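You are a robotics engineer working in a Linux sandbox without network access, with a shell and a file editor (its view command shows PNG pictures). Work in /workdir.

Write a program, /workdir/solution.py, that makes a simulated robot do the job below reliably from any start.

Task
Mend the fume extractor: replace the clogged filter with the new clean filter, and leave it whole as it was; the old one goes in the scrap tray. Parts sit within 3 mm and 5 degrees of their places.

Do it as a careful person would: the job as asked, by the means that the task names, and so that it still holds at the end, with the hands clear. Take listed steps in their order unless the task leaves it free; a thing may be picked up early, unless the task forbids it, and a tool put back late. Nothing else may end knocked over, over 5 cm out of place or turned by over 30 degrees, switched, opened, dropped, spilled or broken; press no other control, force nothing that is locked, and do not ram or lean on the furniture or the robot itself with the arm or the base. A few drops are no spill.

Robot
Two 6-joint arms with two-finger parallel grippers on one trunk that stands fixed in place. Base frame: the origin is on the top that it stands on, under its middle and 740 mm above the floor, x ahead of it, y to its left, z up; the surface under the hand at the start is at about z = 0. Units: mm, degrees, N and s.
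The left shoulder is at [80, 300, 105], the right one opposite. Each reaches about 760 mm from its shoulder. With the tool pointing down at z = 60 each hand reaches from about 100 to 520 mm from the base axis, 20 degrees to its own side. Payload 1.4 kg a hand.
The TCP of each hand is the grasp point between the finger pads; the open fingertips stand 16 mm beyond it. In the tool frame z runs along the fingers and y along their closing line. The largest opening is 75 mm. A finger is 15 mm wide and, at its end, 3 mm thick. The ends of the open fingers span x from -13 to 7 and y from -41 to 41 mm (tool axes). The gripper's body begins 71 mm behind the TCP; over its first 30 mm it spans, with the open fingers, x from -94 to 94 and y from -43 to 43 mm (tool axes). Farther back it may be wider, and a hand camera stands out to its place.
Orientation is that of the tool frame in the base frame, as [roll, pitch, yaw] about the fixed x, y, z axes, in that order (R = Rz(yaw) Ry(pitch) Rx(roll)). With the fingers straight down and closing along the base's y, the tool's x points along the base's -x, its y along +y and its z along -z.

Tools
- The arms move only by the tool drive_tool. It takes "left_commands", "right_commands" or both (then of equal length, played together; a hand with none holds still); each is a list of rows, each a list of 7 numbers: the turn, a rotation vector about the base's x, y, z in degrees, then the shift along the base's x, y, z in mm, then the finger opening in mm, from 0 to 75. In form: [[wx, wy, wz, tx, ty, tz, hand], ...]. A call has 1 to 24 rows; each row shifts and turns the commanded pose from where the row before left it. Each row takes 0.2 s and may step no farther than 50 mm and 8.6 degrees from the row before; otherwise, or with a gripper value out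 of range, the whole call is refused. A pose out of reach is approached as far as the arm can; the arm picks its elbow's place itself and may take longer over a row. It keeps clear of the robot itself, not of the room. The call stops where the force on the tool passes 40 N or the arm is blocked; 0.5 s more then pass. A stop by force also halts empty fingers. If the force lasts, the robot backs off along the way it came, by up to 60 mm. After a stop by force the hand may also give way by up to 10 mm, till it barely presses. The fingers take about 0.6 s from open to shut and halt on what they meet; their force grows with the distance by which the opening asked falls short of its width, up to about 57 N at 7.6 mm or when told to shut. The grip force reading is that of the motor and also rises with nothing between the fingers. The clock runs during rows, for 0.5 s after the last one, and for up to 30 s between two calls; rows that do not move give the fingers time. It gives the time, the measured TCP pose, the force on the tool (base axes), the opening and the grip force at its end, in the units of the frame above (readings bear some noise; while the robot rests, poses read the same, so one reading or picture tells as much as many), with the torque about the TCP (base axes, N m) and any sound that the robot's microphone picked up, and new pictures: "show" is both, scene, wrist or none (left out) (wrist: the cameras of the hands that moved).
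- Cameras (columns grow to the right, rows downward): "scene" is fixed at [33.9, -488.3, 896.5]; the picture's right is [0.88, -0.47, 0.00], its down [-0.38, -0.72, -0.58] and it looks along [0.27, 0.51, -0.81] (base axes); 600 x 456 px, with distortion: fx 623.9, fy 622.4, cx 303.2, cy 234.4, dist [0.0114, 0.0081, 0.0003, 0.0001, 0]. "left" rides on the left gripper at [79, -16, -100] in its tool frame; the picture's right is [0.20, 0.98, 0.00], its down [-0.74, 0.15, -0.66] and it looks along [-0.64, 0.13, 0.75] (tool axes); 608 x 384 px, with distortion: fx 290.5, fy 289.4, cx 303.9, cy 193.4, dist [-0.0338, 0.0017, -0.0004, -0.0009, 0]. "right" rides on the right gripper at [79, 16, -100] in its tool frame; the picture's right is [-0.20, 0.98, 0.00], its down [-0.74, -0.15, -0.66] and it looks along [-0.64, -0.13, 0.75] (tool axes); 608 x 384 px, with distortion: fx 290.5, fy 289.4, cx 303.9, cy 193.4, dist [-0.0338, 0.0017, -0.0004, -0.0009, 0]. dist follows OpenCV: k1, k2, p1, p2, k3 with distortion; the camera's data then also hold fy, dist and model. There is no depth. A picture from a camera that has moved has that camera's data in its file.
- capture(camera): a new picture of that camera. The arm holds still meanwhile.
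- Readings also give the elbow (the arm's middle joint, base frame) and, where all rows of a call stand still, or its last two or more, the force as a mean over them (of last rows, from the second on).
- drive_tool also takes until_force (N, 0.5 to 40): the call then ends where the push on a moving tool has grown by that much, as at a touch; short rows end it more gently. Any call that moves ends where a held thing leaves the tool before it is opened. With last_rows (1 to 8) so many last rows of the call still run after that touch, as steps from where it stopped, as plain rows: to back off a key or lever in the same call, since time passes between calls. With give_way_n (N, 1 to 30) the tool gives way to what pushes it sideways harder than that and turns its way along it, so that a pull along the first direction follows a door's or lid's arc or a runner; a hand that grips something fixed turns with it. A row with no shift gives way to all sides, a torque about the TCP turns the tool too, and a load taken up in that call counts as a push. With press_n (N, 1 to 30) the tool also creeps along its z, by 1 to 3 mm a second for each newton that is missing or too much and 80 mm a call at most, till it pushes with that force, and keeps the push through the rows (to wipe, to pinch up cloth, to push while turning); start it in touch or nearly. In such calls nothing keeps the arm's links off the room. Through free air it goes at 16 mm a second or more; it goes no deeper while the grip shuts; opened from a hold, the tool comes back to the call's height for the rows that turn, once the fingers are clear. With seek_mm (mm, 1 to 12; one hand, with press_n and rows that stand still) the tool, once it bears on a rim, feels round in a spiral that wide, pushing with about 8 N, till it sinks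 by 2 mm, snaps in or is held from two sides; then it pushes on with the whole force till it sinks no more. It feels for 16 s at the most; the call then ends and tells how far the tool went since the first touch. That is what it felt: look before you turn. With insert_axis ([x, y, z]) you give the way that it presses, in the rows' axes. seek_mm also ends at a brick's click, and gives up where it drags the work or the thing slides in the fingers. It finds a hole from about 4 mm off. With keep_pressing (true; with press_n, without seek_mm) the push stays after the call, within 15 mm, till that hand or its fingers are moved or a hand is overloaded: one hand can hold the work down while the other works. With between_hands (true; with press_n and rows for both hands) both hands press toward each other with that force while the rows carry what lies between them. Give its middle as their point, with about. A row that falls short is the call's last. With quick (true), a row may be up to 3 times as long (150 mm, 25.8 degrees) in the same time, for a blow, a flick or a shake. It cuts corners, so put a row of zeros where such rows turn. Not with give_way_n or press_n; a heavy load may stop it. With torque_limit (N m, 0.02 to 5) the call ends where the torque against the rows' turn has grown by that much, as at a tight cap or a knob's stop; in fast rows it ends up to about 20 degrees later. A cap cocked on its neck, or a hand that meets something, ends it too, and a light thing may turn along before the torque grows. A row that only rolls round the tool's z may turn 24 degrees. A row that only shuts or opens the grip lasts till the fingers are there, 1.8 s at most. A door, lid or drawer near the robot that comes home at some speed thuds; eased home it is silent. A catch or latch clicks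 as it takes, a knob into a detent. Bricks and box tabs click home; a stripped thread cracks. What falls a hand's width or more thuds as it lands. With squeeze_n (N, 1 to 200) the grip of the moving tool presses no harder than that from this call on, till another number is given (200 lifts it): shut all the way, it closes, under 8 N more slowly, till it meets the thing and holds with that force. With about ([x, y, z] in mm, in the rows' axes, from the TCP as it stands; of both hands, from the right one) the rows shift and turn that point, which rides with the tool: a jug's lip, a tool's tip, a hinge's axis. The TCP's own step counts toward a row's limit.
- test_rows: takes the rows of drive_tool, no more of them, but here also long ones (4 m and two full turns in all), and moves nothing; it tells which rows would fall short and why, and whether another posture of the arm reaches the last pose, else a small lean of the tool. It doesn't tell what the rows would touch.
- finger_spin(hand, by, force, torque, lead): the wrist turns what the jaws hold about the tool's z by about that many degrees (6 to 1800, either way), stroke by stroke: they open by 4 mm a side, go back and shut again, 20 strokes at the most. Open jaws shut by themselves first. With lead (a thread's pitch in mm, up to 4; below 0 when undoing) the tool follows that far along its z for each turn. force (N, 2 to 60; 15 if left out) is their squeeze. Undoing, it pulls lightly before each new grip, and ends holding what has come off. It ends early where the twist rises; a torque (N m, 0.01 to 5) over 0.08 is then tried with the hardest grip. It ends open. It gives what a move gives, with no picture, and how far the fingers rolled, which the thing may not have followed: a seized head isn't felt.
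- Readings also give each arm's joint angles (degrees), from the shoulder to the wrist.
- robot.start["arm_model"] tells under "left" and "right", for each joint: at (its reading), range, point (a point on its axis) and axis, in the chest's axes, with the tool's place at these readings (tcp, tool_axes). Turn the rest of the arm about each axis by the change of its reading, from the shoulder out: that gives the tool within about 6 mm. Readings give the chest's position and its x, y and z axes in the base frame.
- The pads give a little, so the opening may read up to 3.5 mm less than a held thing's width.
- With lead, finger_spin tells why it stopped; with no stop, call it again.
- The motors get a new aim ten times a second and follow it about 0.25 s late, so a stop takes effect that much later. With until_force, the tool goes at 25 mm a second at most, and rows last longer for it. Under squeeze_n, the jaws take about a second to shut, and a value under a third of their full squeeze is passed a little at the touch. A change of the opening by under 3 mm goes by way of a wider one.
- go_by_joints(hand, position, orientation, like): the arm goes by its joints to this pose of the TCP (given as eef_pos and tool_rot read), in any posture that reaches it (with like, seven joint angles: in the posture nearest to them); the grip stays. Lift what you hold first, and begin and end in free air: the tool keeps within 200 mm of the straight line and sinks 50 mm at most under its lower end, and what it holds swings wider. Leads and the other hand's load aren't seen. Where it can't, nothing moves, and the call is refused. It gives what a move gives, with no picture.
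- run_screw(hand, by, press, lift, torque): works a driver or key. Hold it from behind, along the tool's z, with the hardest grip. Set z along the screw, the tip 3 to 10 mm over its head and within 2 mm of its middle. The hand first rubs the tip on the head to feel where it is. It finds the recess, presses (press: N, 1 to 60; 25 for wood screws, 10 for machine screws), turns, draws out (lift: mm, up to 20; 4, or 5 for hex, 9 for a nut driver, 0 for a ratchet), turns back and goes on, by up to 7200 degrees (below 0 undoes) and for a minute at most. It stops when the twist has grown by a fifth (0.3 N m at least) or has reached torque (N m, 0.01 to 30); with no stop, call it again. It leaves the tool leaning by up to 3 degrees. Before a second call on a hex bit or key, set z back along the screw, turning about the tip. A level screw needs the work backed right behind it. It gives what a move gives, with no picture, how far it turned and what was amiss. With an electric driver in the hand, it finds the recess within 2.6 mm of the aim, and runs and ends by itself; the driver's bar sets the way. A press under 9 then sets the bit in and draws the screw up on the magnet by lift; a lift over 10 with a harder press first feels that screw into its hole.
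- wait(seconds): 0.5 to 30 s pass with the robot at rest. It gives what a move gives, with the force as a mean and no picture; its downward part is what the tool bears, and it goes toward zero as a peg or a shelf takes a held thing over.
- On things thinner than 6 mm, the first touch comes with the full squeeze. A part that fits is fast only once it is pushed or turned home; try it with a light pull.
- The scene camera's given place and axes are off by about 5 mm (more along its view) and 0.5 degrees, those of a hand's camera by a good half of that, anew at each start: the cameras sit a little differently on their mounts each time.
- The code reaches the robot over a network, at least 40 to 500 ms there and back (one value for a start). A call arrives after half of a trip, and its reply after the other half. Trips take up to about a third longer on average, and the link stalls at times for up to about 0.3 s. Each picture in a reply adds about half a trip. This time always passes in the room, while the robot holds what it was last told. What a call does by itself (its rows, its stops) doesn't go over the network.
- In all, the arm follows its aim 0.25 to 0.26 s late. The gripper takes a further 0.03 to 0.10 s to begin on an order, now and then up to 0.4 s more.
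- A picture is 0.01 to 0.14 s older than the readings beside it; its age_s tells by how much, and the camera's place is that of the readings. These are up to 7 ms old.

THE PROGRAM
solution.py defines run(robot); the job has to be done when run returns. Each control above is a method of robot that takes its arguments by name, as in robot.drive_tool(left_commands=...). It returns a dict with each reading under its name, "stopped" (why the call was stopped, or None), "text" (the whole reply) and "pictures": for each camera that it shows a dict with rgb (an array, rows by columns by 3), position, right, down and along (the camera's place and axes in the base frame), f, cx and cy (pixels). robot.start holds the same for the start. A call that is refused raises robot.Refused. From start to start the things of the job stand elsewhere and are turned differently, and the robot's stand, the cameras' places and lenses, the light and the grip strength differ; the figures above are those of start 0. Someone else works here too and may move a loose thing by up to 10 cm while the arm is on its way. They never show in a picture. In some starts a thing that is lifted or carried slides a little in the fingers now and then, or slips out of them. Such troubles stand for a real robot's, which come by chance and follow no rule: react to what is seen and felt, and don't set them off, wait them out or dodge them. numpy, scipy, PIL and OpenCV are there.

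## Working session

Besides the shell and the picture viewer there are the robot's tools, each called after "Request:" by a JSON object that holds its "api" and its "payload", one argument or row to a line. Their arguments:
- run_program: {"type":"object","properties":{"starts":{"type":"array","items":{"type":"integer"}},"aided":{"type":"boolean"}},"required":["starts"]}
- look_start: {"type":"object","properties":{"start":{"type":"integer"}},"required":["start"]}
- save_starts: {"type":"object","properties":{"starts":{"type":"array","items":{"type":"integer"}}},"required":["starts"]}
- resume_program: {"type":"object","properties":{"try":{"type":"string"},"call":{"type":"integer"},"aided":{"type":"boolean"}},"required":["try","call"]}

Start 0 reads:
time_s: 0.0
left_eef_pos: [397.2, 297.2, 125.5]
left_tool_rot: [-179.8, -0.8, -180.0]
left_wrist_force: [0.0, 0.5, 0.0]
left_ft_torque: [-0.02, 0.01, 0.0]
left_opening: 75.0
left_grasp_force: 0.1
left_joint angles: [0.4, 25.4, 0.0, 73.5, 81.9, 89.8, 0.4]
left_elbow: [193.0, 299.0, 343.9]
right_eef_pos: [394.8, -296.5, 126.8]
right_tool_rot: [179.8, -1.5, -179.9]
right_wrist_force: [-0.2, -0.1, -0.3]
right_ft_torque: [0.05, -0.03, 0.0]
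right_opening: 75.0
right_grasp_force: 0.0
right_joint angles: [0.4, 25.6, 0.0, 73.1, 82.9, 89.7, 0.3]
right_elbow: [194.1, -299.0, 342.9]
chest position: [-0.1, -0.0, 105.0]
chest axes: [[1.0, 0.0, 0.0], [0.0, 1.0, 0.0], [0.0, 0.0, 1.0]]
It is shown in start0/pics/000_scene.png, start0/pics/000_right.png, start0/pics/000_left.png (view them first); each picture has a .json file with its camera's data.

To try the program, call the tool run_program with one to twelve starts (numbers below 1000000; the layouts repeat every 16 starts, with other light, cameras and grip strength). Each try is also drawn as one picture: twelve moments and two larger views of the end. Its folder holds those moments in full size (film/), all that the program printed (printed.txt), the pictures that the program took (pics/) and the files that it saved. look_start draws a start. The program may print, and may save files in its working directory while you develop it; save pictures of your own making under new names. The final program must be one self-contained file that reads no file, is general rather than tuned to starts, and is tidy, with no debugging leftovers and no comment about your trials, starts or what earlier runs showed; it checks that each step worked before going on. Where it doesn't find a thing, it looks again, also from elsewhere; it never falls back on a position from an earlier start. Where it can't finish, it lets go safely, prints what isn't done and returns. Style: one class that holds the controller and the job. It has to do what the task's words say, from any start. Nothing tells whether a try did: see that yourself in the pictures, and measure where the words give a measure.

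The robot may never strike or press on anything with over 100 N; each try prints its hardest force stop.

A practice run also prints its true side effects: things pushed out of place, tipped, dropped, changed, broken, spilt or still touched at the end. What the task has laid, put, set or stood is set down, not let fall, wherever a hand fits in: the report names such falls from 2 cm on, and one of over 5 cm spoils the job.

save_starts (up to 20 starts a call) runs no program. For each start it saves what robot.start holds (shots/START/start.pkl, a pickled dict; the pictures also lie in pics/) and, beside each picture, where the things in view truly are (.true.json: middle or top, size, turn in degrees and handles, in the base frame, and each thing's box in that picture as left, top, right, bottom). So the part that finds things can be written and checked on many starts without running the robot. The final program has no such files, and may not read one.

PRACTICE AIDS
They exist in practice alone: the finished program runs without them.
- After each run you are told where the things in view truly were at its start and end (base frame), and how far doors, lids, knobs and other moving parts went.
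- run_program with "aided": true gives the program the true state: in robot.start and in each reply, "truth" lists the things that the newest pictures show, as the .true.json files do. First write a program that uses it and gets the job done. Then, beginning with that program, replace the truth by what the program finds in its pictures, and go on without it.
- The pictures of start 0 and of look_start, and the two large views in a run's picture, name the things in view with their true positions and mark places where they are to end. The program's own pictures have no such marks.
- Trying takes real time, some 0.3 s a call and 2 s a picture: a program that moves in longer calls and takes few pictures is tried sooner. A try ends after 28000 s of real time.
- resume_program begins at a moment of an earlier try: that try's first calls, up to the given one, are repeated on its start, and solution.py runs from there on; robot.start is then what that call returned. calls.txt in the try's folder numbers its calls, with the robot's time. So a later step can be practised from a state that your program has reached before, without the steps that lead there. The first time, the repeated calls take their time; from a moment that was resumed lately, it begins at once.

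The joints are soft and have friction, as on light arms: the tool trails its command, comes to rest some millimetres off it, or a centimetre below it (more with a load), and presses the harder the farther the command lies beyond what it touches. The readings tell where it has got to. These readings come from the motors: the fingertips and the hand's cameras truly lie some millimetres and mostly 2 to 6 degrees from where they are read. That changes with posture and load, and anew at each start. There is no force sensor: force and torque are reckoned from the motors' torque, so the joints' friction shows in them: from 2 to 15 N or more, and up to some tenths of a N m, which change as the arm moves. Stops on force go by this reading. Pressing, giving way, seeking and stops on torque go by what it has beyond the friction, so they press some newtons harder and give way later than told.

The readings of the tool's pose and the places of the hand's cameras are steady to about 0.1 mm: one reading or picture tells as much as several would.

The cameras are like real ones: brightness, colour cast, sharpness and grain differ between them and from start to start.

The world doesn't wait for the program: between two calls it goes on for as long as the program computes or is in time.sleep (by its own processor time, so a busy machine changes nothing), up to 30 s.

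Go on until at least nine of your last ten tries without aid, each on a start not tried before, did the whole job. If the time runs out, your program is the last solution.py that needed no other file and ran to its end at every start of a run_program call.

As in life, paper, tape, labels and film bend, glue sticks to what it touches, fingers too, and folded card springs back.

```bash
cd /workdir; ls -laR . | head -50; cat start0/pics/*.json
```

```text
.:
total 16
drwxr-xr-x  4 agent agent 4096 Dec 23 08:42 .
drwxr-xr-x 22 root  root  4096 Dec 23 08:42 ..
drwxr-xr-x  2 agent agent 4096 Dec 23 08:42 pics
drwxr-xr-x  3 agent agent 4096 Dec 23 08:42 start0

./pics:
total 8
drwxr-xr-x 2 agent agent 4096 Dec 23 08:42 .
drwxr-xr-x 4 agent agent 4096 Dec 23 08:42 ..

./start0:
total 12
drwxr-xr-x 3 agent agent 4096 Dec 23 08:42 .
drwxr-xr-x 4 agent agent 4096 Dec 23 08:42 ..
drwxr-xr-x 2 agent agent 4096 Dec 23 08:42 pics

./start0/pics:
total 988
drwxr-xr-x 2 agent agent   4096 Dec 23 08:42 .
drwxr-xr-x 3 agent agent   4096 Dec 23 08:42 ..
-rw-r--r-- 1 agent agent    276 Jan  1  1970 000_left.json
-rw-r--r-- 1 agent agent 287320 Jan  1  1970 000_left.png
-rw-r--r-- 1 agent agent    278 Jan  1  1970 000_right.json
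-rw-r--r-- 1 agent agent 286823 Jan  1  1970 000_right.png
-rw-r--r-- 1 agent agent    272 Jan  1  1970 000_scene.json
-rw-r--r-- 1 agent agent 405569 Jan  1  1970 000_scene.png
{"position": [319.3, 281.2, 226.0], "right": [-0.2027, 0.9792, -0.0022], "down": [0.7482, 0.1564, 0.6448], "along": [0.6317, 0.1291, -0.7643], "f": 290.5, "cx": 303.9, "cy": 193.4, "fy": 289.4, "dist": [-0.0338, 0.0017, -0.0004, -0.0009, 0], "model": "radial", "age_s": 0.022}{"position": [318.6, -281.2, 228.9], "right": [0.2018, 0.9795, -0.0036], "down": [0.7562, -0.1535, 0.6361], "along": [0.6225, -0.1311, -0.7716], "f": 290.5, "cx": 303.9, "cy": 193.4, "fy": 289.4, "dist": [-0.0338, 0.0017, -0.0004, -0.0009, 0], "model": "radial", "age_s": 0.019}{"position": [33.9, -488.3, 896.5], "right": [0.8818, -0.4715, 0.0], "down": [-0.3836, -0.7173, -0.5817], "along": [0.2743, 0.5129, -0.8134], "f": 623.9, "cx": 303.2, "cy": 234.4, "fy": 622.4, "dist": [0.0114, 0.0081, 0.0003, 0.0001, 0], "model": "radial", "age_s": 0.042}
```

View /workdir/start0/pics/000_scene.png

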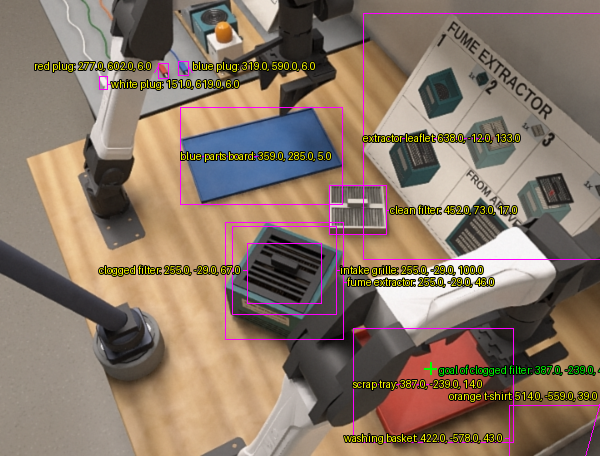

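View /workdir/start0/pics/000_right.png

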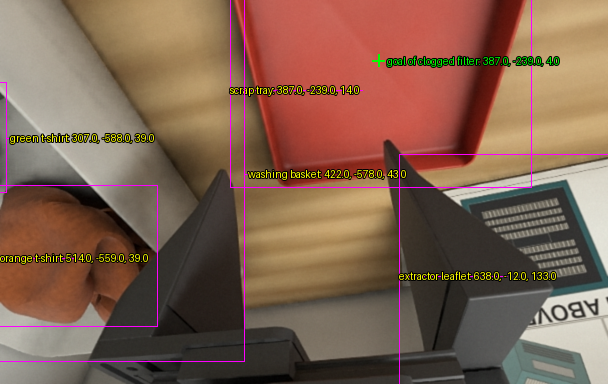

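View /workdir/start0/pics/000_left.png

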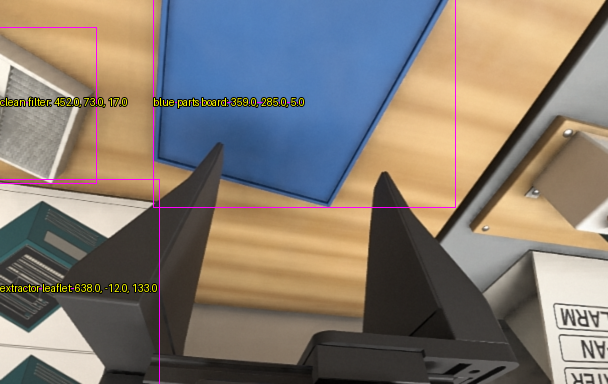

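Request:
{"api": "save_starts", "payload": {
  "starts": [0,1,2,3,4,5,6,7,8,9,10,11,12,13,14,15]
}}

```text
shots/0: start.pkl, pics/000_scene.true.json, pics/000_right.true.json, pics/000_left.true.json
shots/1: start.pkl, pics/000_scene.true.json, pics/000_right.true.json, pics/000_left.true.json
shots/2: start.pkl, pics/000_scene.true.json, pics/000_right.true.json, pics/000_left.true.json
shots/3: start.pkl, pics/000_scene.true.json, pics/000_right.true.json, pics/000_left.true.json
shots/4: start.pkl, pics/000_scene.true.json, pics/000_right.true.json, pics/000_left.true.json
shots/5: start.pkl, pics/000_scene.true.json, pics/000_right.true.json, pics/000_left.true.json
shots/6: start.pkl, pics/000_scene.true.json, pics/000_right.true.json, pics/000_left.true.json
shots/7: start.pkl, pics/000_scene.true.json, pics/000_right.true.json, pics/000_left.true.json
shots/8: start.pkl, pics/000_scene.true.json, pics/000_right.true.json, pics/000_left.true.json
shots/9: start.pkl, pics/000_scene.true.json, pics/000_right.true.json, pics/000_left.true.json
shots/10: start.pkl, pics/000_scene.true.json, pics/000_right.true.json, pics/000_left.true.json
shots/11: start.pkl, pics/000_scene.true.json, pics/000_right.true.json, pics/000_left.true.json
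shots/12: start.pkl, pics/000_scene.true.json, pics/000_right.true.json, pics/000_left.true.json
shots/13: start.pkl, pics/000_scene.true.json, pics/000_right.true.json, pics/000_left.true.json
shots/14: start.pkl, pics/000_scene.true.json, pics/000_right.true.json, pics/000_left.true.json
shots/15: start.pkl, pics/000_scene.true.json, pics/000_right.true.json, pics/000_left.true.json
```

```bash
cd /workdir; nproc; free -g; python3 -c "import cv2, scipy, numpy, PIL; print(cv2.__version__, scipy.__version__, numpy.__version__, PIL.__version__)"; python3 --version; pip list 2>/dev/null
```

```text
2
               total        used        free      shared  buff/cache   available
Mem:               3           0           3           0           0           3
Swap:              0           0           0
4.12.0 1.16.1 2.3.5 12.3.0
Python 3.13.15
```

```bash
cd /workdir; ls -R shots/0; cat shots/0/pics/000_scene.true.json; echo; python3 -c "
import pickle
s=pickle.load(open('shots/0/start.pkl','rb'))
for k,v in s.items():
    if k=='pictures':
        for c,p in v.items(): print(c,{a:(b if a!='rgb' else b.shape) for a,b in p.items()})
    else: print(k,repr(v))
"
```

```text
shots/0:
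pics
start.pkl

shots/0/pics:
000_left.json
000_left.png
000_left.true.json
000_right.json
000_right.png
000_right.true.json
000_scene.json
000_scene.png
000_scene.true.json
{"time_s": 0.0, "things": [{"name": "fume extractor", "centre": [255.0, -29.0, 46.0], "size": [136.0, 136.0, 92.0], "yaw": -53.0, "tilt": 0, "foot_top_z": [0.0, 92.0], "box": [225, 222, 343, 339]}, {"name": "clean filter", "centre": [452.0, 73.0, 17.0], "size": [100.0, 100.0, 34.0], "yaw": -29.0, "tilt": 0, "foot_top_z": [0.0, 34.0], "box": [329, 185, 386, 234]}, {"name": "intake grille", "centre": [255.0, -29.0, 100.0], "size": [120.0, 120.0, 28.0], "yaw": -53.0, "tilt": 0, "foot_top_z": [86.0, 114.0], "box": [232, 226, 336, 314]}, {"name": "clogged filter", "centre": [255.0, -29.0, 67.0], "size": [100.0, 100.0, 34.0], "yaw": -53.0, "tilt": 0, "foot_top_z": [50.0, 84.0], "box": [247, 243, 321, 303]}, {"name": "scrap", "top": [387.0, -239.0, 4.0], "size": [164.0, 194.0], "yaw": -96.0}, {"name": "blue parts board", "centre": [359.0, 285.0, 5.0], "size": [170.0, 280.0, 9.0], "yaw": -98.0, "tilt": 0, "foot_top_z": [0.0, 9.0], "box": [180, 107, 342, 204]}, {"name": "scrap tray", "centre": [387.0, -239.0, 14.0], "size": [170.0, 200.0, 28.0], "yaw": -96.0, "tilt": 0, "foot_top_z": [0.0, 28.0], "box": [353, 328, 513, 442]}, {"name": "orange t-shirt", "centre": [514.0, -559.0, 39.0], "corners": [[418.0, -557.0, 36.0], [525.0, -683.0, 7.0], [629.0, -589.0, 7.0], [463.0, -473.0, 64.0]], "top_z": 107.0, "own_corners": [[490.0, -499.0, 5.0], [537.0, -550.0, 5.0], [504.0, -667.0, 5.0], [475.0, -584.0, 5.0]], "lies_open": 0.17, "neck": [493.0, -575.0, 81.0], "box": [584, 460, 618, 471]}, {"name": "washing basket", "centre": [422.0, -578.0, 43.0], "size": [300.0, 440.0, 85.0], "yaw": -90.0, "tilt": 0, "foot_top_z":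 [0.0, 85.0], "box": [509, 405, 618, 471]}, {"name": "green t-shirt", "centre": [307.0, -588.0, 39.0], "corners": [[207.0, -524.0, 12.0], [269.0, -673.0, 14.0], [416.0, -656.0, 8.0], [335.0, -488.0, 10.0]], "top_z": 132.0, "own_corners": [[388.0, -593.0, 6.0], [312.0, -611.0, 5.0], [291.0, -490.0, 5.0], [368.0, -661.0, 7.0]], "lies_open": 0.17, "neck": [215.0, -535.0, 6.0]}, {"name": "blue plug", "centre": [319.0, 590.0, 6.0], "size": [12.0, 12.0, 48.0], "yaw": 90.0, "tilt": 90, "foot_top_z": [0.0, 12.0], "box": [178, 61, 188, 75]}, {"name": "red plug", "centre": [277.0, 602.0, 6.0], "size": [12.0, 12.0, 48.0], "yaw": 90.0, "tilt": 90, "foot_top_z": [0.0, 12.0], "box": [158, 63, 168, 78]}, {"name": "extractor leaflet", "centre": [638.0, -12.0, 133.0], "size": [420.0, 193.0, 265.0], "yaw": -89.0, "tilt": 0, "foot_top_z": [0.0, 265.0], "box": [363, 13, 618, 259]}, {"name": "white plug", "centre": [151.0, 619.0, 6.0], "size": [12.0, 12.0, 53.0], "yaw": 90.0, "tilt": 90, "foot_top_z": [0.0, 12.0], "box": [99, 76, 107, 89]}]}
stopped None
text 'time_s: 0.0\nleft_eef_pos: [397.2, 297.2, 125.5]\nleft_tool_rot: [-179.8, -0.8, -180.0]\nleft_wrist_force: [0.0, 0.5, 0.0]\nleft_ft_torque: [-0.02, 0.01, 0.0]\nleft_opening: 75.0\nleft_grasp_force: 0.1\nleft_joint angles: [0.4, 25.4, 0.0, 73.5, 81.9, 89.8, 0.4]\nleft_elbow: [193.0, 299.0, 343.9]\nright_eef_pos: [394.8, -296.5, 126.8]\nright_tool_rot: [179.8, -1.5, -179.9]\nright_wrist_force: [-0.2, -0.1, -0.3]\nright_ft_torque: [0.05, -0.03, 0.0]\nright_opening: 75.0\nright_grasp_force: 0.0\nright_joint angles: [0.4, 25.6, 0.0, 73.1, 82.9, 89.7, 0.3]\nright_elbow: [194.1, -299.0, 342.9]\nchest position: [-0.1, -0.0, 105.0]\nchest axes: [[1.0, 0.0, 0.0], [0.0, 1.0, 0.0], [0.0, 0.0, 1.0]]'
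time_s 0.0
left_eef_pos [397.2, 297.2, 125.5]
left_tool_rot [-179.8, -0.8, -180.0]
left_wrist_force [0.0, 0.5, 0.0]
left_ft_torque [-0.02, 0.01, 0.0]
left_opening 75.0
left_grasp_force 0.1
left_joint angles [0.4, 25.4, 0.0, 73.5, 81.9, 89.8, 0.4]
left_elbow [193.0, 299.0, 343.9]
right_eef_pos [394.8, -296.5, 126.8]
right_tool_rot [179.8, -1.5, -179.9]
right_wrist_force [-0.2, -0.1, -0.3]
right_ft_torque [0.05, -0.03, 0.0]
right_opening 75.0
right_grasp_force 0.0
right_joint angles [0.4, 25.6, 0.0, 73.1, 82.9, 89.7, 0.3]
right_elbow [194.1, -299.0, 342.9]
chest position [-0.1, -0.0, 105.0]
chest axes [[1.0, 0.0, 0.0], [0.0, 1.0, 0.0], [0.0, 0.0, 1.0]]
scene {'position': array([  33.9, -488.3,  896.5]), 'right': array([ 0.8818, -0.4715,  0.    ]), 'down': array([-0.3836, -0.7173, -0.5817]), 'along': array([ 0.2743,  0.5129, -0.8134]), 'f': 623.9, 'cx': 303.2, 'cy': 234.4, 'fy': 622.4, 'dist': array([0.0114, 0.0081, 0.0003, 0.0001, 0.    ]), 'model': 'radial', 'age_s': 0.042, 'rgb': (456, 600, 3)}
right {'position': array([ 318.6, -281.2,  228.9]), 'right': array([ 0.2018,  0.9795, -0.0036]), 'down': array([ 0.7562, -0.1535,  0.6361]), 'along': array([ 0.6225, -0.1311, -0.7716]), 'f': 290.5, 'cx': 303.9, 'cy': 193.4, 'fy': 289.4, 'dist': array([-0.0338,  0.0017, -0.0004, -0.0009,  0.    ]), 'model': 'radial', 'age_s': 0.019, 'rgb': (384, 608, 3)}
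left {'position': array([319.3, 281.2, 226. ]), 'right': array([-0.2027,  0.9792, -0.0022]), 'down': array([0.7482, 0.1564, 0.6448]), 'along': array([ 0.6317,  0.1291, -0.7643]), 'f': 290.5, 'cx': 303.9, 'cy': 193.4, 'fy': 289.4, 'dist': array([-0.0338,  0.0017, -0.0004, -0.0009,  0.    ]), 'model': 'radial', 'age_s': 0.022, 'rgb': (384, 608, 3)}
arm_model {'left': {'at': [0.37, 25.38, 0.0, 73.52, 81.9, 89.81, 0.39], 'range': [[-148.0, 173.0], [-88.0, 118.0], [0.0, 0.0], [2.0, 175.0], [-88.0, 88.0], [2.0, 178.0], [-118.0, 118.0]], 'point': [[60.0, 300.0, -40.9], [80.0, 299.8, 0.0], [80.0, 299.8, 0.0], [193.2, 299.1, 238.5], [444.5, 297.5, 259.9], [483.0, 297.3, 185.4], [443.0, 297.4, 150.6]], 'axis': [[0.0, 0.0, -1.0], [0.0064, 1.0, 0.0], [0.0, 0.0, 0.0], [0.0064, 1.0, 0.0], [0.0064, 1.0, 0.0], [0.9999, -0.0064, -0.0139], [0.0139, 0.0033, 0.9999]], 'slides': [False, False, False, False, False, False, False], 'tcp': [397.1, 297.0, 20.3], 'tool_axes': [[-0.9999, -0.0004, 0.0139], [-0.0005, 1.0, -0.0033], [-0.0139, -0.0033, -0.9999]]}, 'right': {'at': [0.43, 25.57, 0.0, 73.07, 82.88, 89.74, 0.33], 'range': [[-148.0, 173.0], [-88.0, 118.0], [0.0, 0.0], [2.0, 175.0], [-88.0, 88.0], [2.0, 178.0], [-118.0, 118.0]], 'point': [[60.0, -300.0, -40.9], [80.0, -299.8, 0.0], [80.0, -299.8, 0.0], [193.9, -299.0, 238.2], [445.2, -297.1, 260.7], [482.7, -296.8, 185.7], [442.3, -297.0, 151.4]], 'axis': [[0.0, 0.0, 1.0], [-0.0075, 1.0, 0.0], [0.0, 0.0, 0.0], [-0.0075, 1.0, 0.0], [-0.0075, 1.0, 0.0], [-0.9996, -0.0075, 0.0266], [-0.0266, 0.0043, -0.9996]], 'slides': [False, False, False, False, False, False, False], 'tcp': [394.8, -296.5, 21.7], 'tool_axes': [[-0.9996, -0.0018, 0.0266], [-0.0017, 1.0, 0.0043], [-0.0266, 0.0043, -0.9996]]}}
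```

```bash
cd /workdir; mkdir -p v; python3 -c "
import cv2,numpy as np
for g in range(4):
    ims=[cv2.imread(f'shots/{i}/pics/000_scene.png') for i in range(4*g,4*g+4)]
    print([im.shape for im in ims])
    cv2.imwrite(f'v/sc{g}.png',np.vstack([np.hstack(ims[:2]),np.hstack(ims[2:])]))
"
```

```text
[(456, 600, 3), (456, 600, 3), (456, 600, 3), (456, 600, 3)]
[(456, 600, 3), (456, 600, 3), (456, 600, 3), (456, 600, 3)]
[(456, 600, 3), (456, 600, 3), (456, 600, 3), (456, 600, 3)]
[(456, 600, 3), (456, 600, 3), (456, 600, 3), (456, 600, 3)]
```

View /workdir/v/sc0.png

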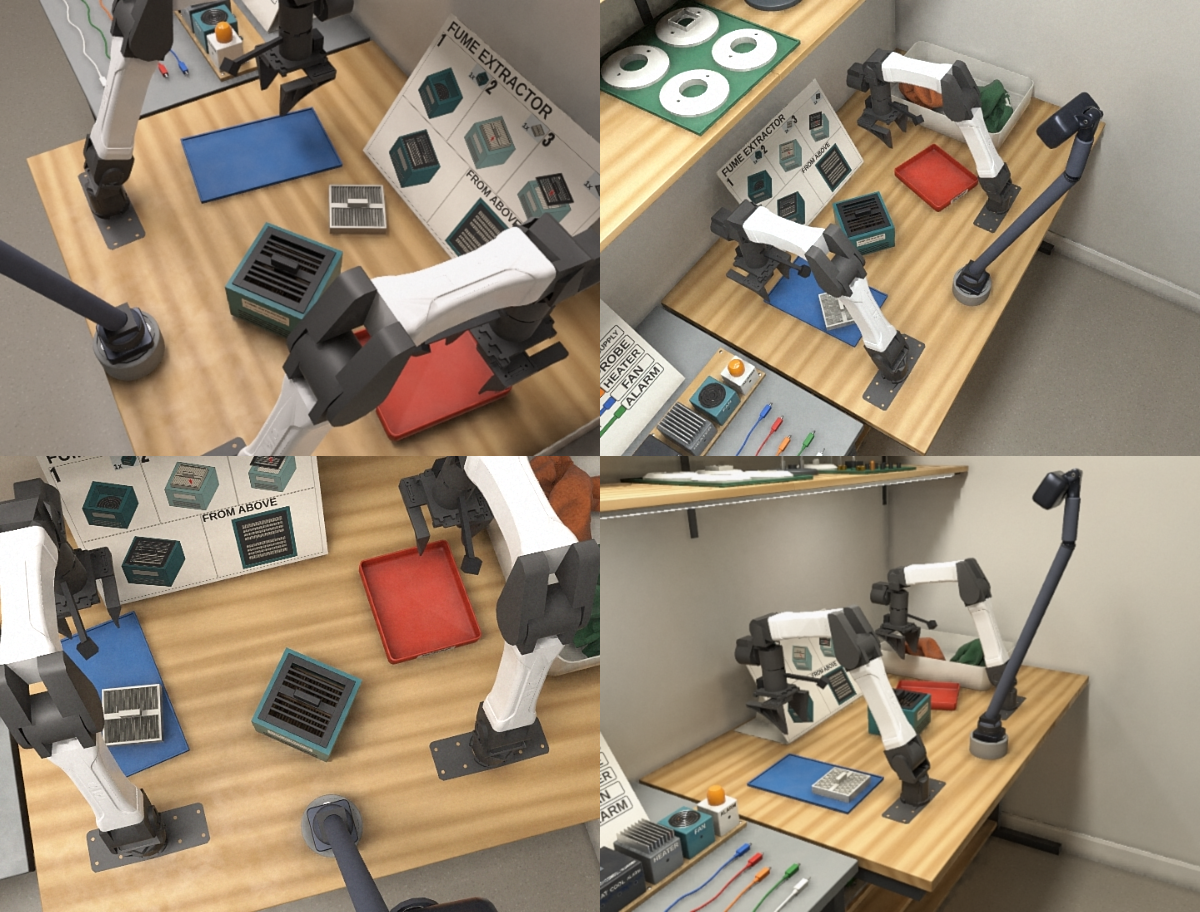

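View /workdir/v/sc1.png

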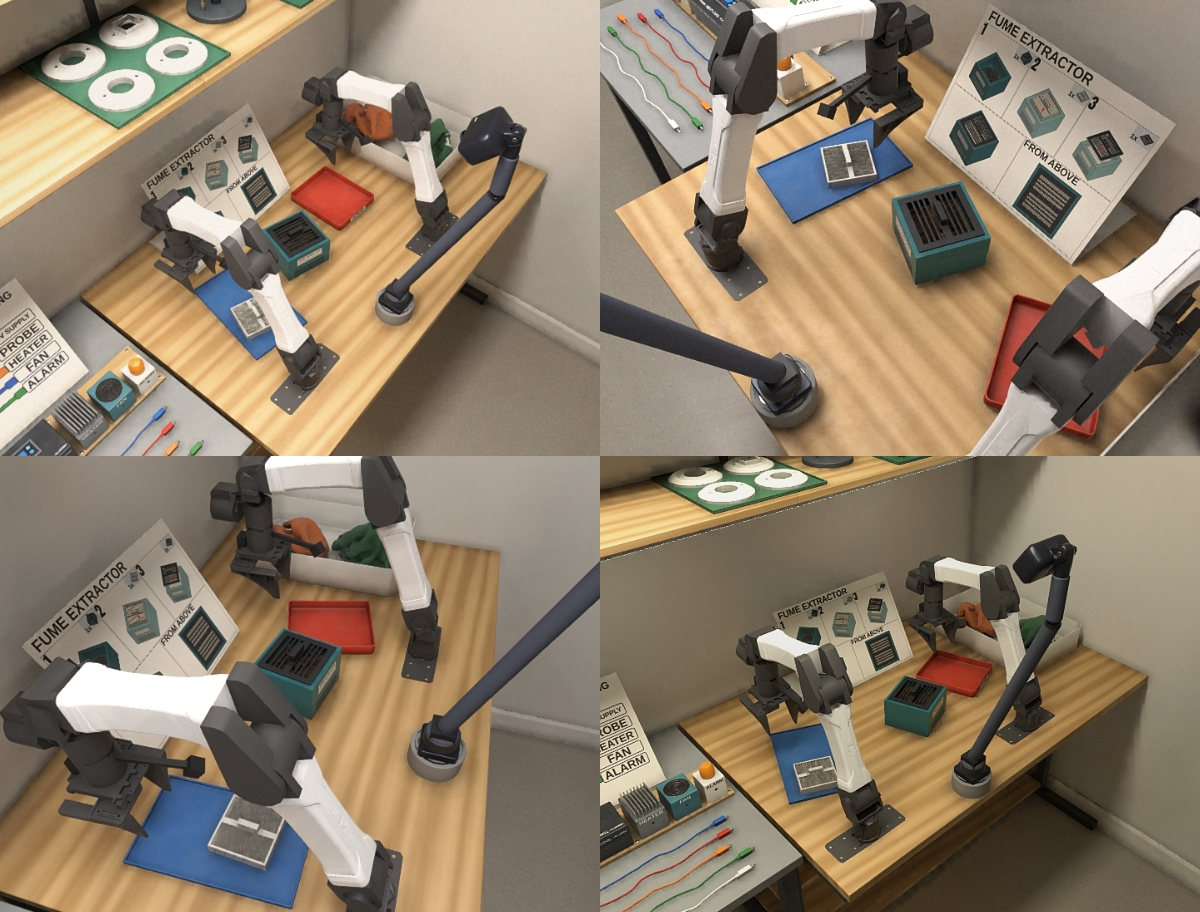

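View /workdir/v/sc2.png

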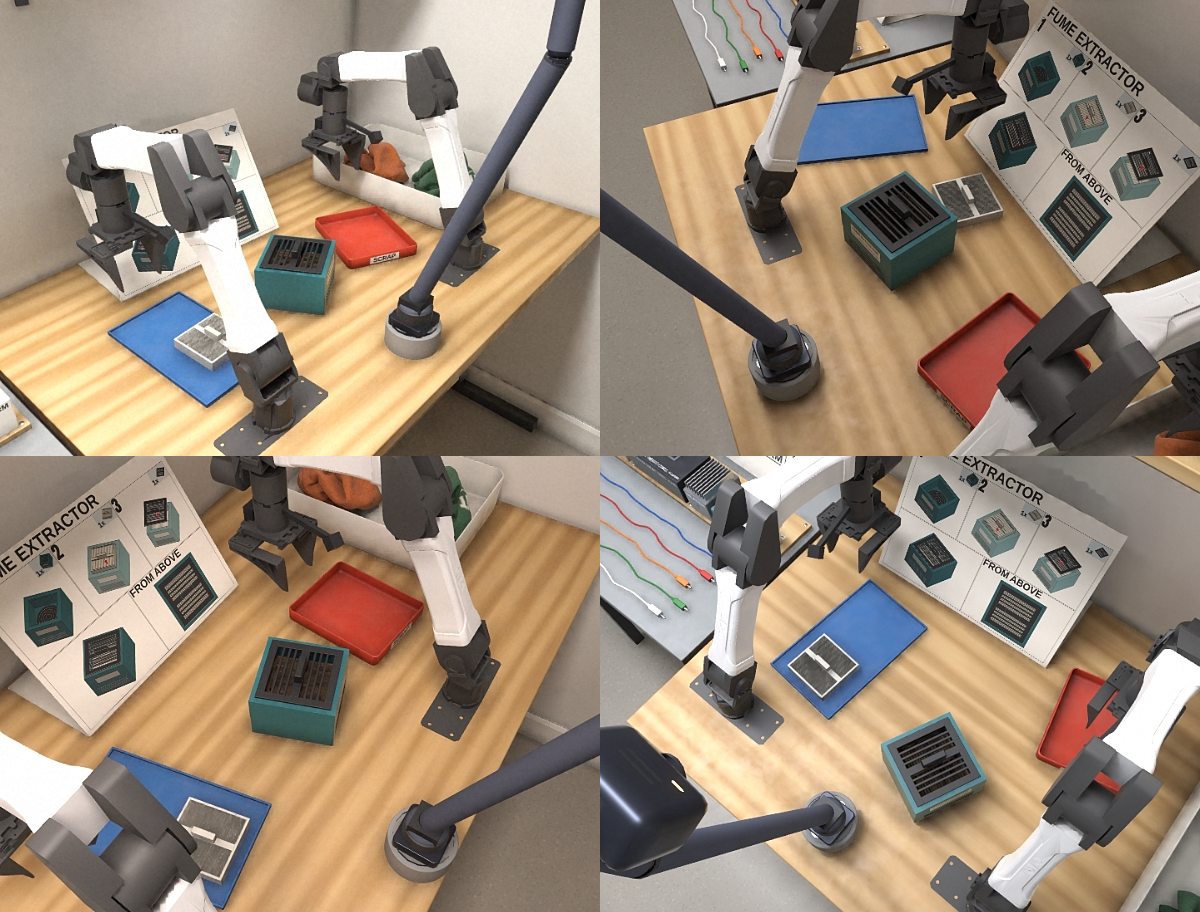

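View /workdir/v/sc3.png

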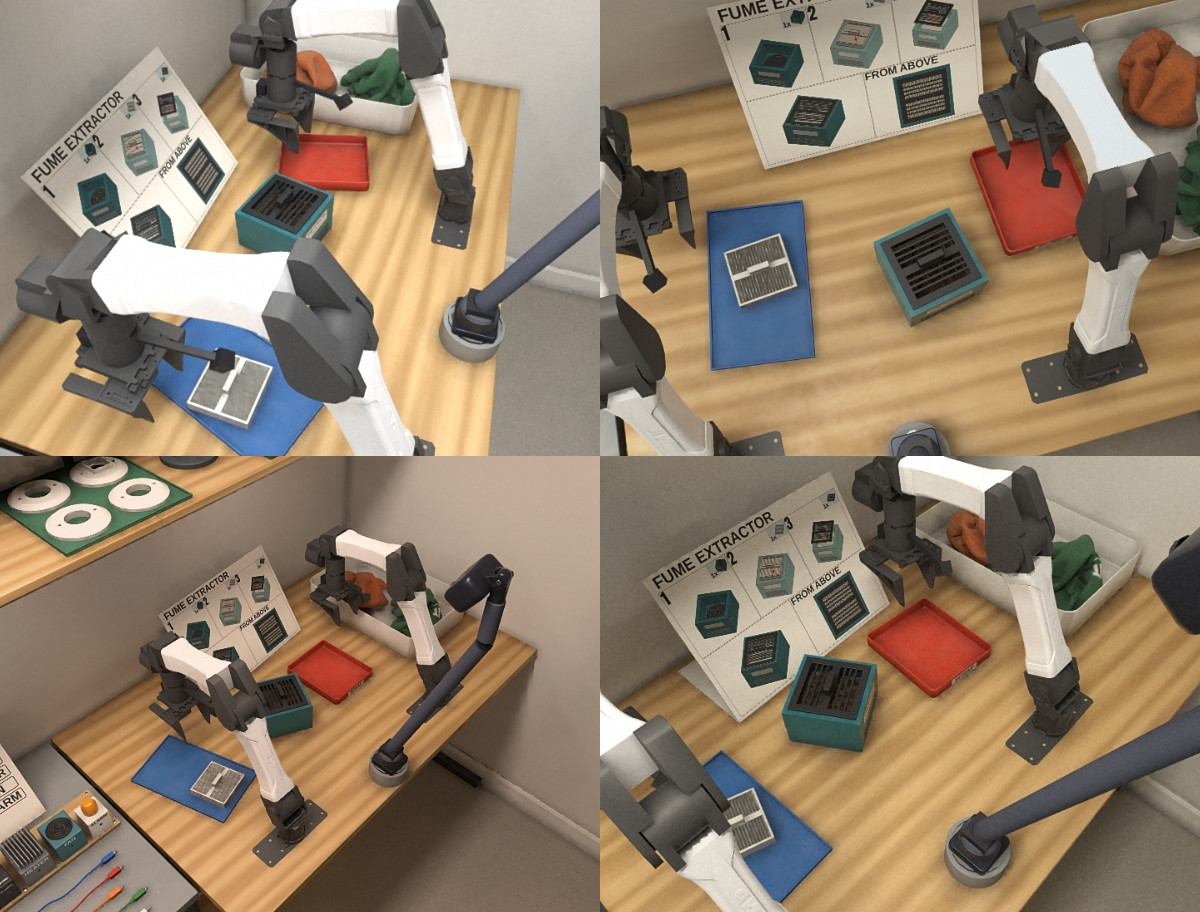

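```bash
cd /workdir; python3 -c "
import json,pickle
for i in range(16):
    T={}
    for c in ['scene','left','right']:
        for t in json.load(open(f'shots/{i}/pics/000_{c}.true.json'))['things']: T[t['name']]=t
    s=pickle.load(open(f'shots/{i}/start.pkl','rb'))
    print(i,s['pictures']['scene']['position'],s['chest position'])
    for n in ['fume extractor','intake grille','clogged filter','clean filter','blue parts board','scrap tray','extractor leaflet']:
        t=T.get(n)
        if t: print('   ',n,t['centre'],t['size'],t['yaw'])
    print('    others:',[n for n in T if n not in ['fume extractor','intake grille','clogged filter','clean filter','blue parts board','scrap tray','extractor leaflet','scrap']])
"
```

```text
0 [  33.9 -488.3  896.5] [-0.1, -0.0, 105.0]
    fume extractor [255.0, -29.0, 46.0] [136.0, 136.0, 92.0] -53.0
    intake grille [255.0, -29.0, 100.0] [120.0, 120.0, 28.0] -53.0
    clogged filter [255.0, -29.0, 67.0] [100.0, 100.0, 34.0] -53.0
    clean filter [452.0, 73.0, 17.0] [100.0, 100.0, 34.0] -29.0
    blue parts board [359.0, 285.0, 5.0] [170.0, 280.0, 9.0] -98.0
    scrap tray [387.0, -239.0, 14.0] [170.0, 200.0, 28.0] -96.0
    extractor leaflet [638.0, -12.0, 133.0] [420.0, 193.0, 265.0] -89.0
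    others: ['orange t-shirt', 'washing basket', 'green t-shirt', 'blue plug', 'red plug', 'white plug']
1 [-276.6  846.3 1431.8] [0.0, 0.0, 104.9]
    fume extractor [342.0, -13.0, 46.0] [136.0, 136.0, 92.0] -131.0
    intake grille [342.0, -13.0, 100.0] [120.0, 120.0, 28.0] -131.0
    clogged filter [342.0, -13.0, 67.0] [100.0, 100.0, 34.0] -131.0
    clean filter [264.0, 223.0, 22.0] [100.0, 100.0, 34.0] -44.0
    blue parts board [319.0, 216.0, 5.0] [170.0, 280.0, 9.0] -89.0
    scrap tray [265.0, -298.0, 14.0] [170.0, 200.0, 28.0] -109.0
    extractor leaflet [593.0, -43.0, 133.0] [420.0, 193.0, 265.0] -91.0
    others: ['blue plug', 'red plug', 'orange t-shirt', 'washing basket', 'orange plug', 'green plug', 'green t-shirt', 'white plug']
2 [ -17.5   53.  1066.7] [-0.0, 0.0, 105.1]
    fume extractor [200.0, -11.0, 46.0] [136.0, 136.0, 92.0] -129.0
    intake grille [200.0, -11.0, 100.0] [120.0, 120.0, 28.0] -129.0
    clogged filter [200.0, -11.0, 67.0] [100.0, 100.0, 34.0] -129.0
    clean filter [267.0, 283.0, 22.0] [100.0, 100.0, 34.0] -99.0
    blue parts board [310.0, 308.0, 5.0] [170.0, 280.0, 9.0] -81.0
    scrap tray [346.0, -258.0, 14.0] [170.0, 200.0, 28.0] -89.0
    extractor leaflet [578.0, 85.0, 133.0] [420.0, 193.0, 265.0] -90.0
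    others: ['orange t-shirt', 'washing basket', 'green t-shirt']
3 [-511.5 1392.4  764.9] [-0.0, -0.0, 104.9]
    fume extractor [271.0, -9.0, 46.0] [136.0, 136.0, 92.0] -84.0
    intake grille [271.0, -9.0, 100.0] [120.0, 120.0, 28.0] -84.0
    clogged filter [271.0, -9.0, 67.0] [100.0, 100.0, 34.0] -84.0
    clean filter [230.0, 347.0, 22.0] [100.0, 100.0, 34.0] -88.0
    blue parts board [302.0, 350.0, 5.0] [170.0, 280.0, 9.0] -88.0
    scrap tray [303.0, -239.0, 14.0] [170.0, 200.0, 28.0] -70.0
    extractor leaflet [586.0, 15.0, 133.0] [420.0, 193.0, 265.0] -89.0
    others: ['orange t-shirt', 'washing basket', 'green t-shirt', 'blue plug', 'red plug', 'grey parts board', 'control board', 'green plug']
4 [-392.7  870.8 1401.7] [-0.2, 0.0, 105.1]
    fume extractor [319.0, 18.0, 46.0] [136.0, 136.0, 92.0] -107.0
    intake grille [319.0, 18.0, 100.0] [120.0, 120.0, 28.0] -107.0
    clogged filter [319.0, 18.0, 67.0] [100.0, 100.0, 34.0] -107.0
    clean filter [267.0, 249.0, 22.0] [100.0, 100.0, 34.0] -21.0
    blue parts board [306.0, 232.0, 5.0] [170.0, 280.0, 9.0] -101.0
    scrap tray [368.0, -218.0, 14.0] [170.0, 200.0, 28.0] -93.0
    extractor leaflet [591.0, 34.0, 133.0] [420.0, 193.0, 265.0] -89.0
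    others: ['orange t-shirt', 'washing basket', 'green t-shirt', 'blue plug', 'red plug', 'green plug', 'orange plug']
5 [ -69.6 -370.6  901. ] [0.0, 0.1, 104.9]
    fume extractor [376.0, 58.0, 46.0] [136.0, 136.0, 92.0] -112.0
    intake grille [376.0, 58.0, 100.0] [120.0, 120.0, 28.0] -112.0
    clogged filter [376.0, 58.0, 67.0] [100.0, 100.0, 34.0] -112.0
    clean filter [370.0, 326.0, 22.0] [100.0, 100.0, 34.0] -117.0
    blue parts board [348.0, 345.0, 5.0] [170.0, 280.0, 9.0] -97.0
    scrap tray [354.0, -234.0, 14.0] [170.0, 200.0, 28.0] -60.0
    extractor leaflet [637.0, 75.0, 133.0] [420.0, 193.0, 265.0] -92.0
    others: ['washing basket', 'orange t-shirt', 'green t-shirt', 'green plug', 'orange plug']
6 [ 81.2 579.5 765.3] [-0.2, 0.0, 105.0]
    fume extractor [301.0, -102.0, 46.0] [136.0, 136.0, 92.0] -100.0
    intake grille [301.0, -102.0, 100.0] [120.0, 120.0, 28.0] -100.0
    clogged filter [301.0, -102.0, 67.0] [100.0, 100.0, 34.0] -100.0
    clean filter [277.0, 243.0, 22.0] [100.0, 100.0, 34.0] -3.0
    blue parts board [315.0, 258.0, 5.0] [170.0, 280.0, 9.0] -88.0
    scrap tray [283.0, -306.0, 14.0] [170.0, 200.0, 28.0] -74.0
    extractor leaflet [591.0, -35.0, 133.0] [420.0, 193.0, 265.0] -92.0
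    others: ['orange t-shirt', 'washing basket', 'green t-shirt']
7 [-728.1  907.2 1141.4] [0.0, -0.2, 104.9]
    fume extractor [293.0, -83.0, 46.0] [136.0, 136.0, 92.0] -67.0
    intake grille [293.0, -83.0, 100.0] [120.0, 120.0, 28.0] -67.0
    clogged filter [293.0, -83.0, 67.0] [100.0, 100.0, 34.0] -67.0
    clean filter [284.0, 280.0, 22.0] [100.0, 100.0, 34.0] -113.0
    blue parts board [350.0, 252.0, 5.0] [170.0, 280.0, 9.0] -113.0
    scrap tray [367.0, -323.0, 14.0] [170.0, 200.0, 28.0] -68.0
    extractor leaflet [629.0, -91.0, 133.0] [420.0, 193.0, 265.0] -90.0
    others: ['blue plug', 'red plug', 'green plug', 'orange t-shirt', 'orange plug', 'washing basket', 'green t-shirt', 'white plug']
8 [-448.2  783.9  763.2] [0.1, -0.0, 105.1]
    fume extractor [259.0, 29.0, 46.0] [136.0, 136.0, 92.0] -59.0
    intake grille [259.0, 29.0, 100.0] [120.0, 120.0, 28.0] -59.0
    clogged filter [259.0, 29.0, 67.0] [100.0, 100.0, 34.0] -59.0
    clean filter [258.0, 252.0, 22.0] [100.0, 100.0, 34.0] 3.0
    blue parts board [294.0, 276.0, 5.0] [170.0, 280.0, 9.0] -89.0
    scrap tray [280.0, -223.0, 14.0] [170.0, 200.0, 28.0] -116.0
    extractor leaflet [576.0, 71.0, 133.0] [420.0, 193.0, 265.0] -94.0
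    others: ['orange t-shirt', 'washing basket', 'green t-shirt', 'blue plug']
9 [ -19.2 -457.1  861.5] [-0.1, 0.1, 105.0]
    fume extractor [249.0, 143.0, 46.0] [136.0, 136.0, 92.0] -77.0
    intake grille [249.0, 143.0, 100.0] [120.0, 120.0, 28.0] -77.0
    clogged filter [249.0, 143.0, 67.0] [100.0, 100.0, 34.0] -77.0
    clean filter [403.0, 181.0, 17.0] [100.0, 100.0, 34.0] 84.0
    blue parts board [289.0, 455.0, 5.0] [170.0, 280.0, 9.0] -106.0
    scrap tray [292.0, -137.0, 14.0] [170.0, 200.0, 28.0] -75.0
    extractor leaflet [585.0, 135.0, 133.0] [420.0, 193.0, 265.0] -89.0
    others: ['orange t-shirt', 'washing basket', 'green t-shirt']
10 [-42.1 393.9 877.3] [-0.0, -0.1, 104.9]
    fume extractor [282.0, -125.0, 46.0] [136.0, 136.0, 92.0] -70.0
    intake grille [282.0, -125.0, 100.0] [120.0, 120.0, 28.0] -70.0
    clogged filter [282.0, -125.0, 67.0] [100.0, 100.0, 34.0] -70.0
    clean filter [269.0, 157.0, 22.0] [100.0, 100.0, 34.0] 11.0
    blue parts board [343.0, 165.0, 5.0] [170.0, 280.0, 9.0] -79.0
    scrap tray [305.0, -361.0, 14.0] [170.0, 200.0, 28.0] -96.0
    extractor leaflet [638.0, -98.0, 133.0] [420.0, 193.0, 265.0] -90.0
    others: ['blue plug', 'orange t-shirt', 'washing basket', 'green t-shirt']
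11 [ -67.7 -213.5 1072.4] [-0.1, -0.1, 105.0]
    fume extractor [184.0, -84.0, 46.0] [136.0, 136.0, 92.0] -25.0
    intake grille [184.0, -84.0, 100.0] [120.0, 120.0, 28.0] -25.0
    clogged filter [184.0, -84.0, 67.0] [100.0, 100.0, 34.0] -25.0
    clean filter [221.0, 213.0, 22.0] [100.0, 100.0, 34.0] -95.0
    blue parts board [292.0, 206.0, 5.0] [170.0, 280.0, 9.0] -95.0
    scrap tray [446.0, -276.0, 14.0] [170.0, 200.0, 28.0] -77.0
    extractor leaflet [587.0, 84.0, 133.0] [420.0, 193.0, 265.0] -88.0
    others: ['red plug', 'orange t-shirt', 'washing basket', 'orange plug', 'green plug', 'green t-shirt', 'white plug']
12 [117.7 571.9 783.6] [0.1, -0.0, 104.8]
    fume extractor [372.0, -125.0, 46.0] [136.0, 136.0, 92.0] -103.0
    intake grille [372.0, -125.0, 100.0] [120.0, 120.0, 28.0] -103.0
    clogged filter [372.0, -125.0, 67.0] [100.0, 100.0, 34.0] -103.0
    clean filter [342.0, 217.0, 22.0] [100.0, 100.0, 34.0] 88.0
    blue parts board [348.0, 197.0, 5.0] [170.0, 280.0, 9.0] -109.0
    scrap tray [364.0, -363.0, 14.0] [170.0, 200.0, 28.0] -75.0
    extractor leaflet [645.0, -96.0, 133.0] [420.0, 193.0, 265.0] -89.0
    others: ['blue plug', 'orange t-shirt', 'washing basket', 'green t-shirt']
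13 [  22.    15.8 1041.9] [0.0, 0.1, 105.0]
    fume extractor [277.0, -96.0, 46.0] [136.0, 136.0, 92.0] -79.0
    intake grille [277.0, -96.0, 100.0] [120.0, 120.0, 28.0] -79.0
    clogged filter [277.0, -96.0, 67.0] [100.0, 100.0, 34.0] -79.0
    clean filter [356.0, 177.0, 22.0] [100.0, 100.0, 34.0] 95.0
    blue parts board [341.0, 187.0, 5.0] [170.0, 280.0, 9.0] -98.0
    scrap tray [375.0, -315.0, 14.0] [170.0, 200.0, 28.0] -88.0
    extractor leaflet [645.0, -72.0, 133.0] [420.0, 193.0, 265.0] -89.0
    others: ['orange t-shirt', 'washing basket', 'green t-shirt']
14 [-504.6  854.1 1313.2] [0.0, 0.2, 105.0]
    fume extractor [334.0, 54.0, 46.0] [136.0, 136.0, 92.0] -27.0
    intake grille [334.0, 54.0, 100.0] [120.0, 120.0, 28.0] -27.0
    clogged filter [334.0, 54.0, 67.0] [100.0, 100.0, 34.0] -27.0
    clean filter [284.0, 333.0, 22.0] [100.0, 100.0, 34.0] -73.0
    blue parts board [353.0, 354.0, 5.0] [170.0, 280.0, 9.0] -73.0
    scrap tray [348.0, -166.0, 14.0] [170.0, 200.0, 28.0] -89.0
    extractor leaflet [624.0, -34.0, 133.0] [420.0, 193.0, 265.0] -84.0
    others: ['washing basket', 'orange t-shirt', 'green t-shirt', 'blue plug', 'red plug', 'green plug', 'orange plug']
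15 [-142.8  324.8  867.3] [0.1, -0.0, 104.9]
    fume extractor [361.0, -32.0, 46.0] [136.0, 136.0, 92.0] -58.0
    intake grille [361.0, -32.0, 100.0] [120.0, 120.0, 28.0] -58.0
    clogged filter [361.0, -32.0, 67.0] [100.0, 100.0, 34.0] -58.0
    clean filter [312.0, 231.0, 22.0] [100.0, 100.0, 34.0] -109.0
    blue parts board [310.0, 236.0, 5.0] [170.0, 280.0, 9.0] -88.0
    scrap tray [346.0, -280.0, 14.0] [170.0, 200.0, 28.0] -94.0
    extractor leaflet [584.0, -107.0, 133.0] [420.0, 193.0, 265.0] -88.0
    others: ['orange t-shirt', 'washing basket', 'green t-shirt']
```

```bash
cd /workdir; python3 -c "
import cv2,numpy as np,json
def crop(i,name,cam='scene',S=400):
    im=cv2.imread(f'shots/{i}/pics/000_{cam}.png')
    for t in json.load(open(f'shots/{i}/pics/000_{cam}.true.json'))['things']:
        if t['name']==name:
            l,tp,r,b=t['box']; cx,cy=(l+r)/2,(tp+b)/2; h=max(r-l,b-tp)/2+5
            M=np.array([[S/(2*h),0,S/2-cx*S/(2*h)],[0,S/(2*h),S/2-cy*S/(2*h)]])
            return cv2.warpAffine(im,M,(S,S),flags=cv2.INTER_CUBIC)
    return np.zeros((S,S,3),np.uint8)
r1=np.hstack([crop(i,'fume extractor') for i in (0,2,13)])
r2=np.hstack([crop(i,'clean filter') for i in (6,12,13)])
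cv2.imwrite('v/z.png',np.vstack([r1,r2]))
cv2.imwrite('v/leaf.png',np.hstack([crop(5,'extractor leaflet',S=800),crop(13,'extractor leaflet',S=800)]))
"
```

```text
(no output)
```

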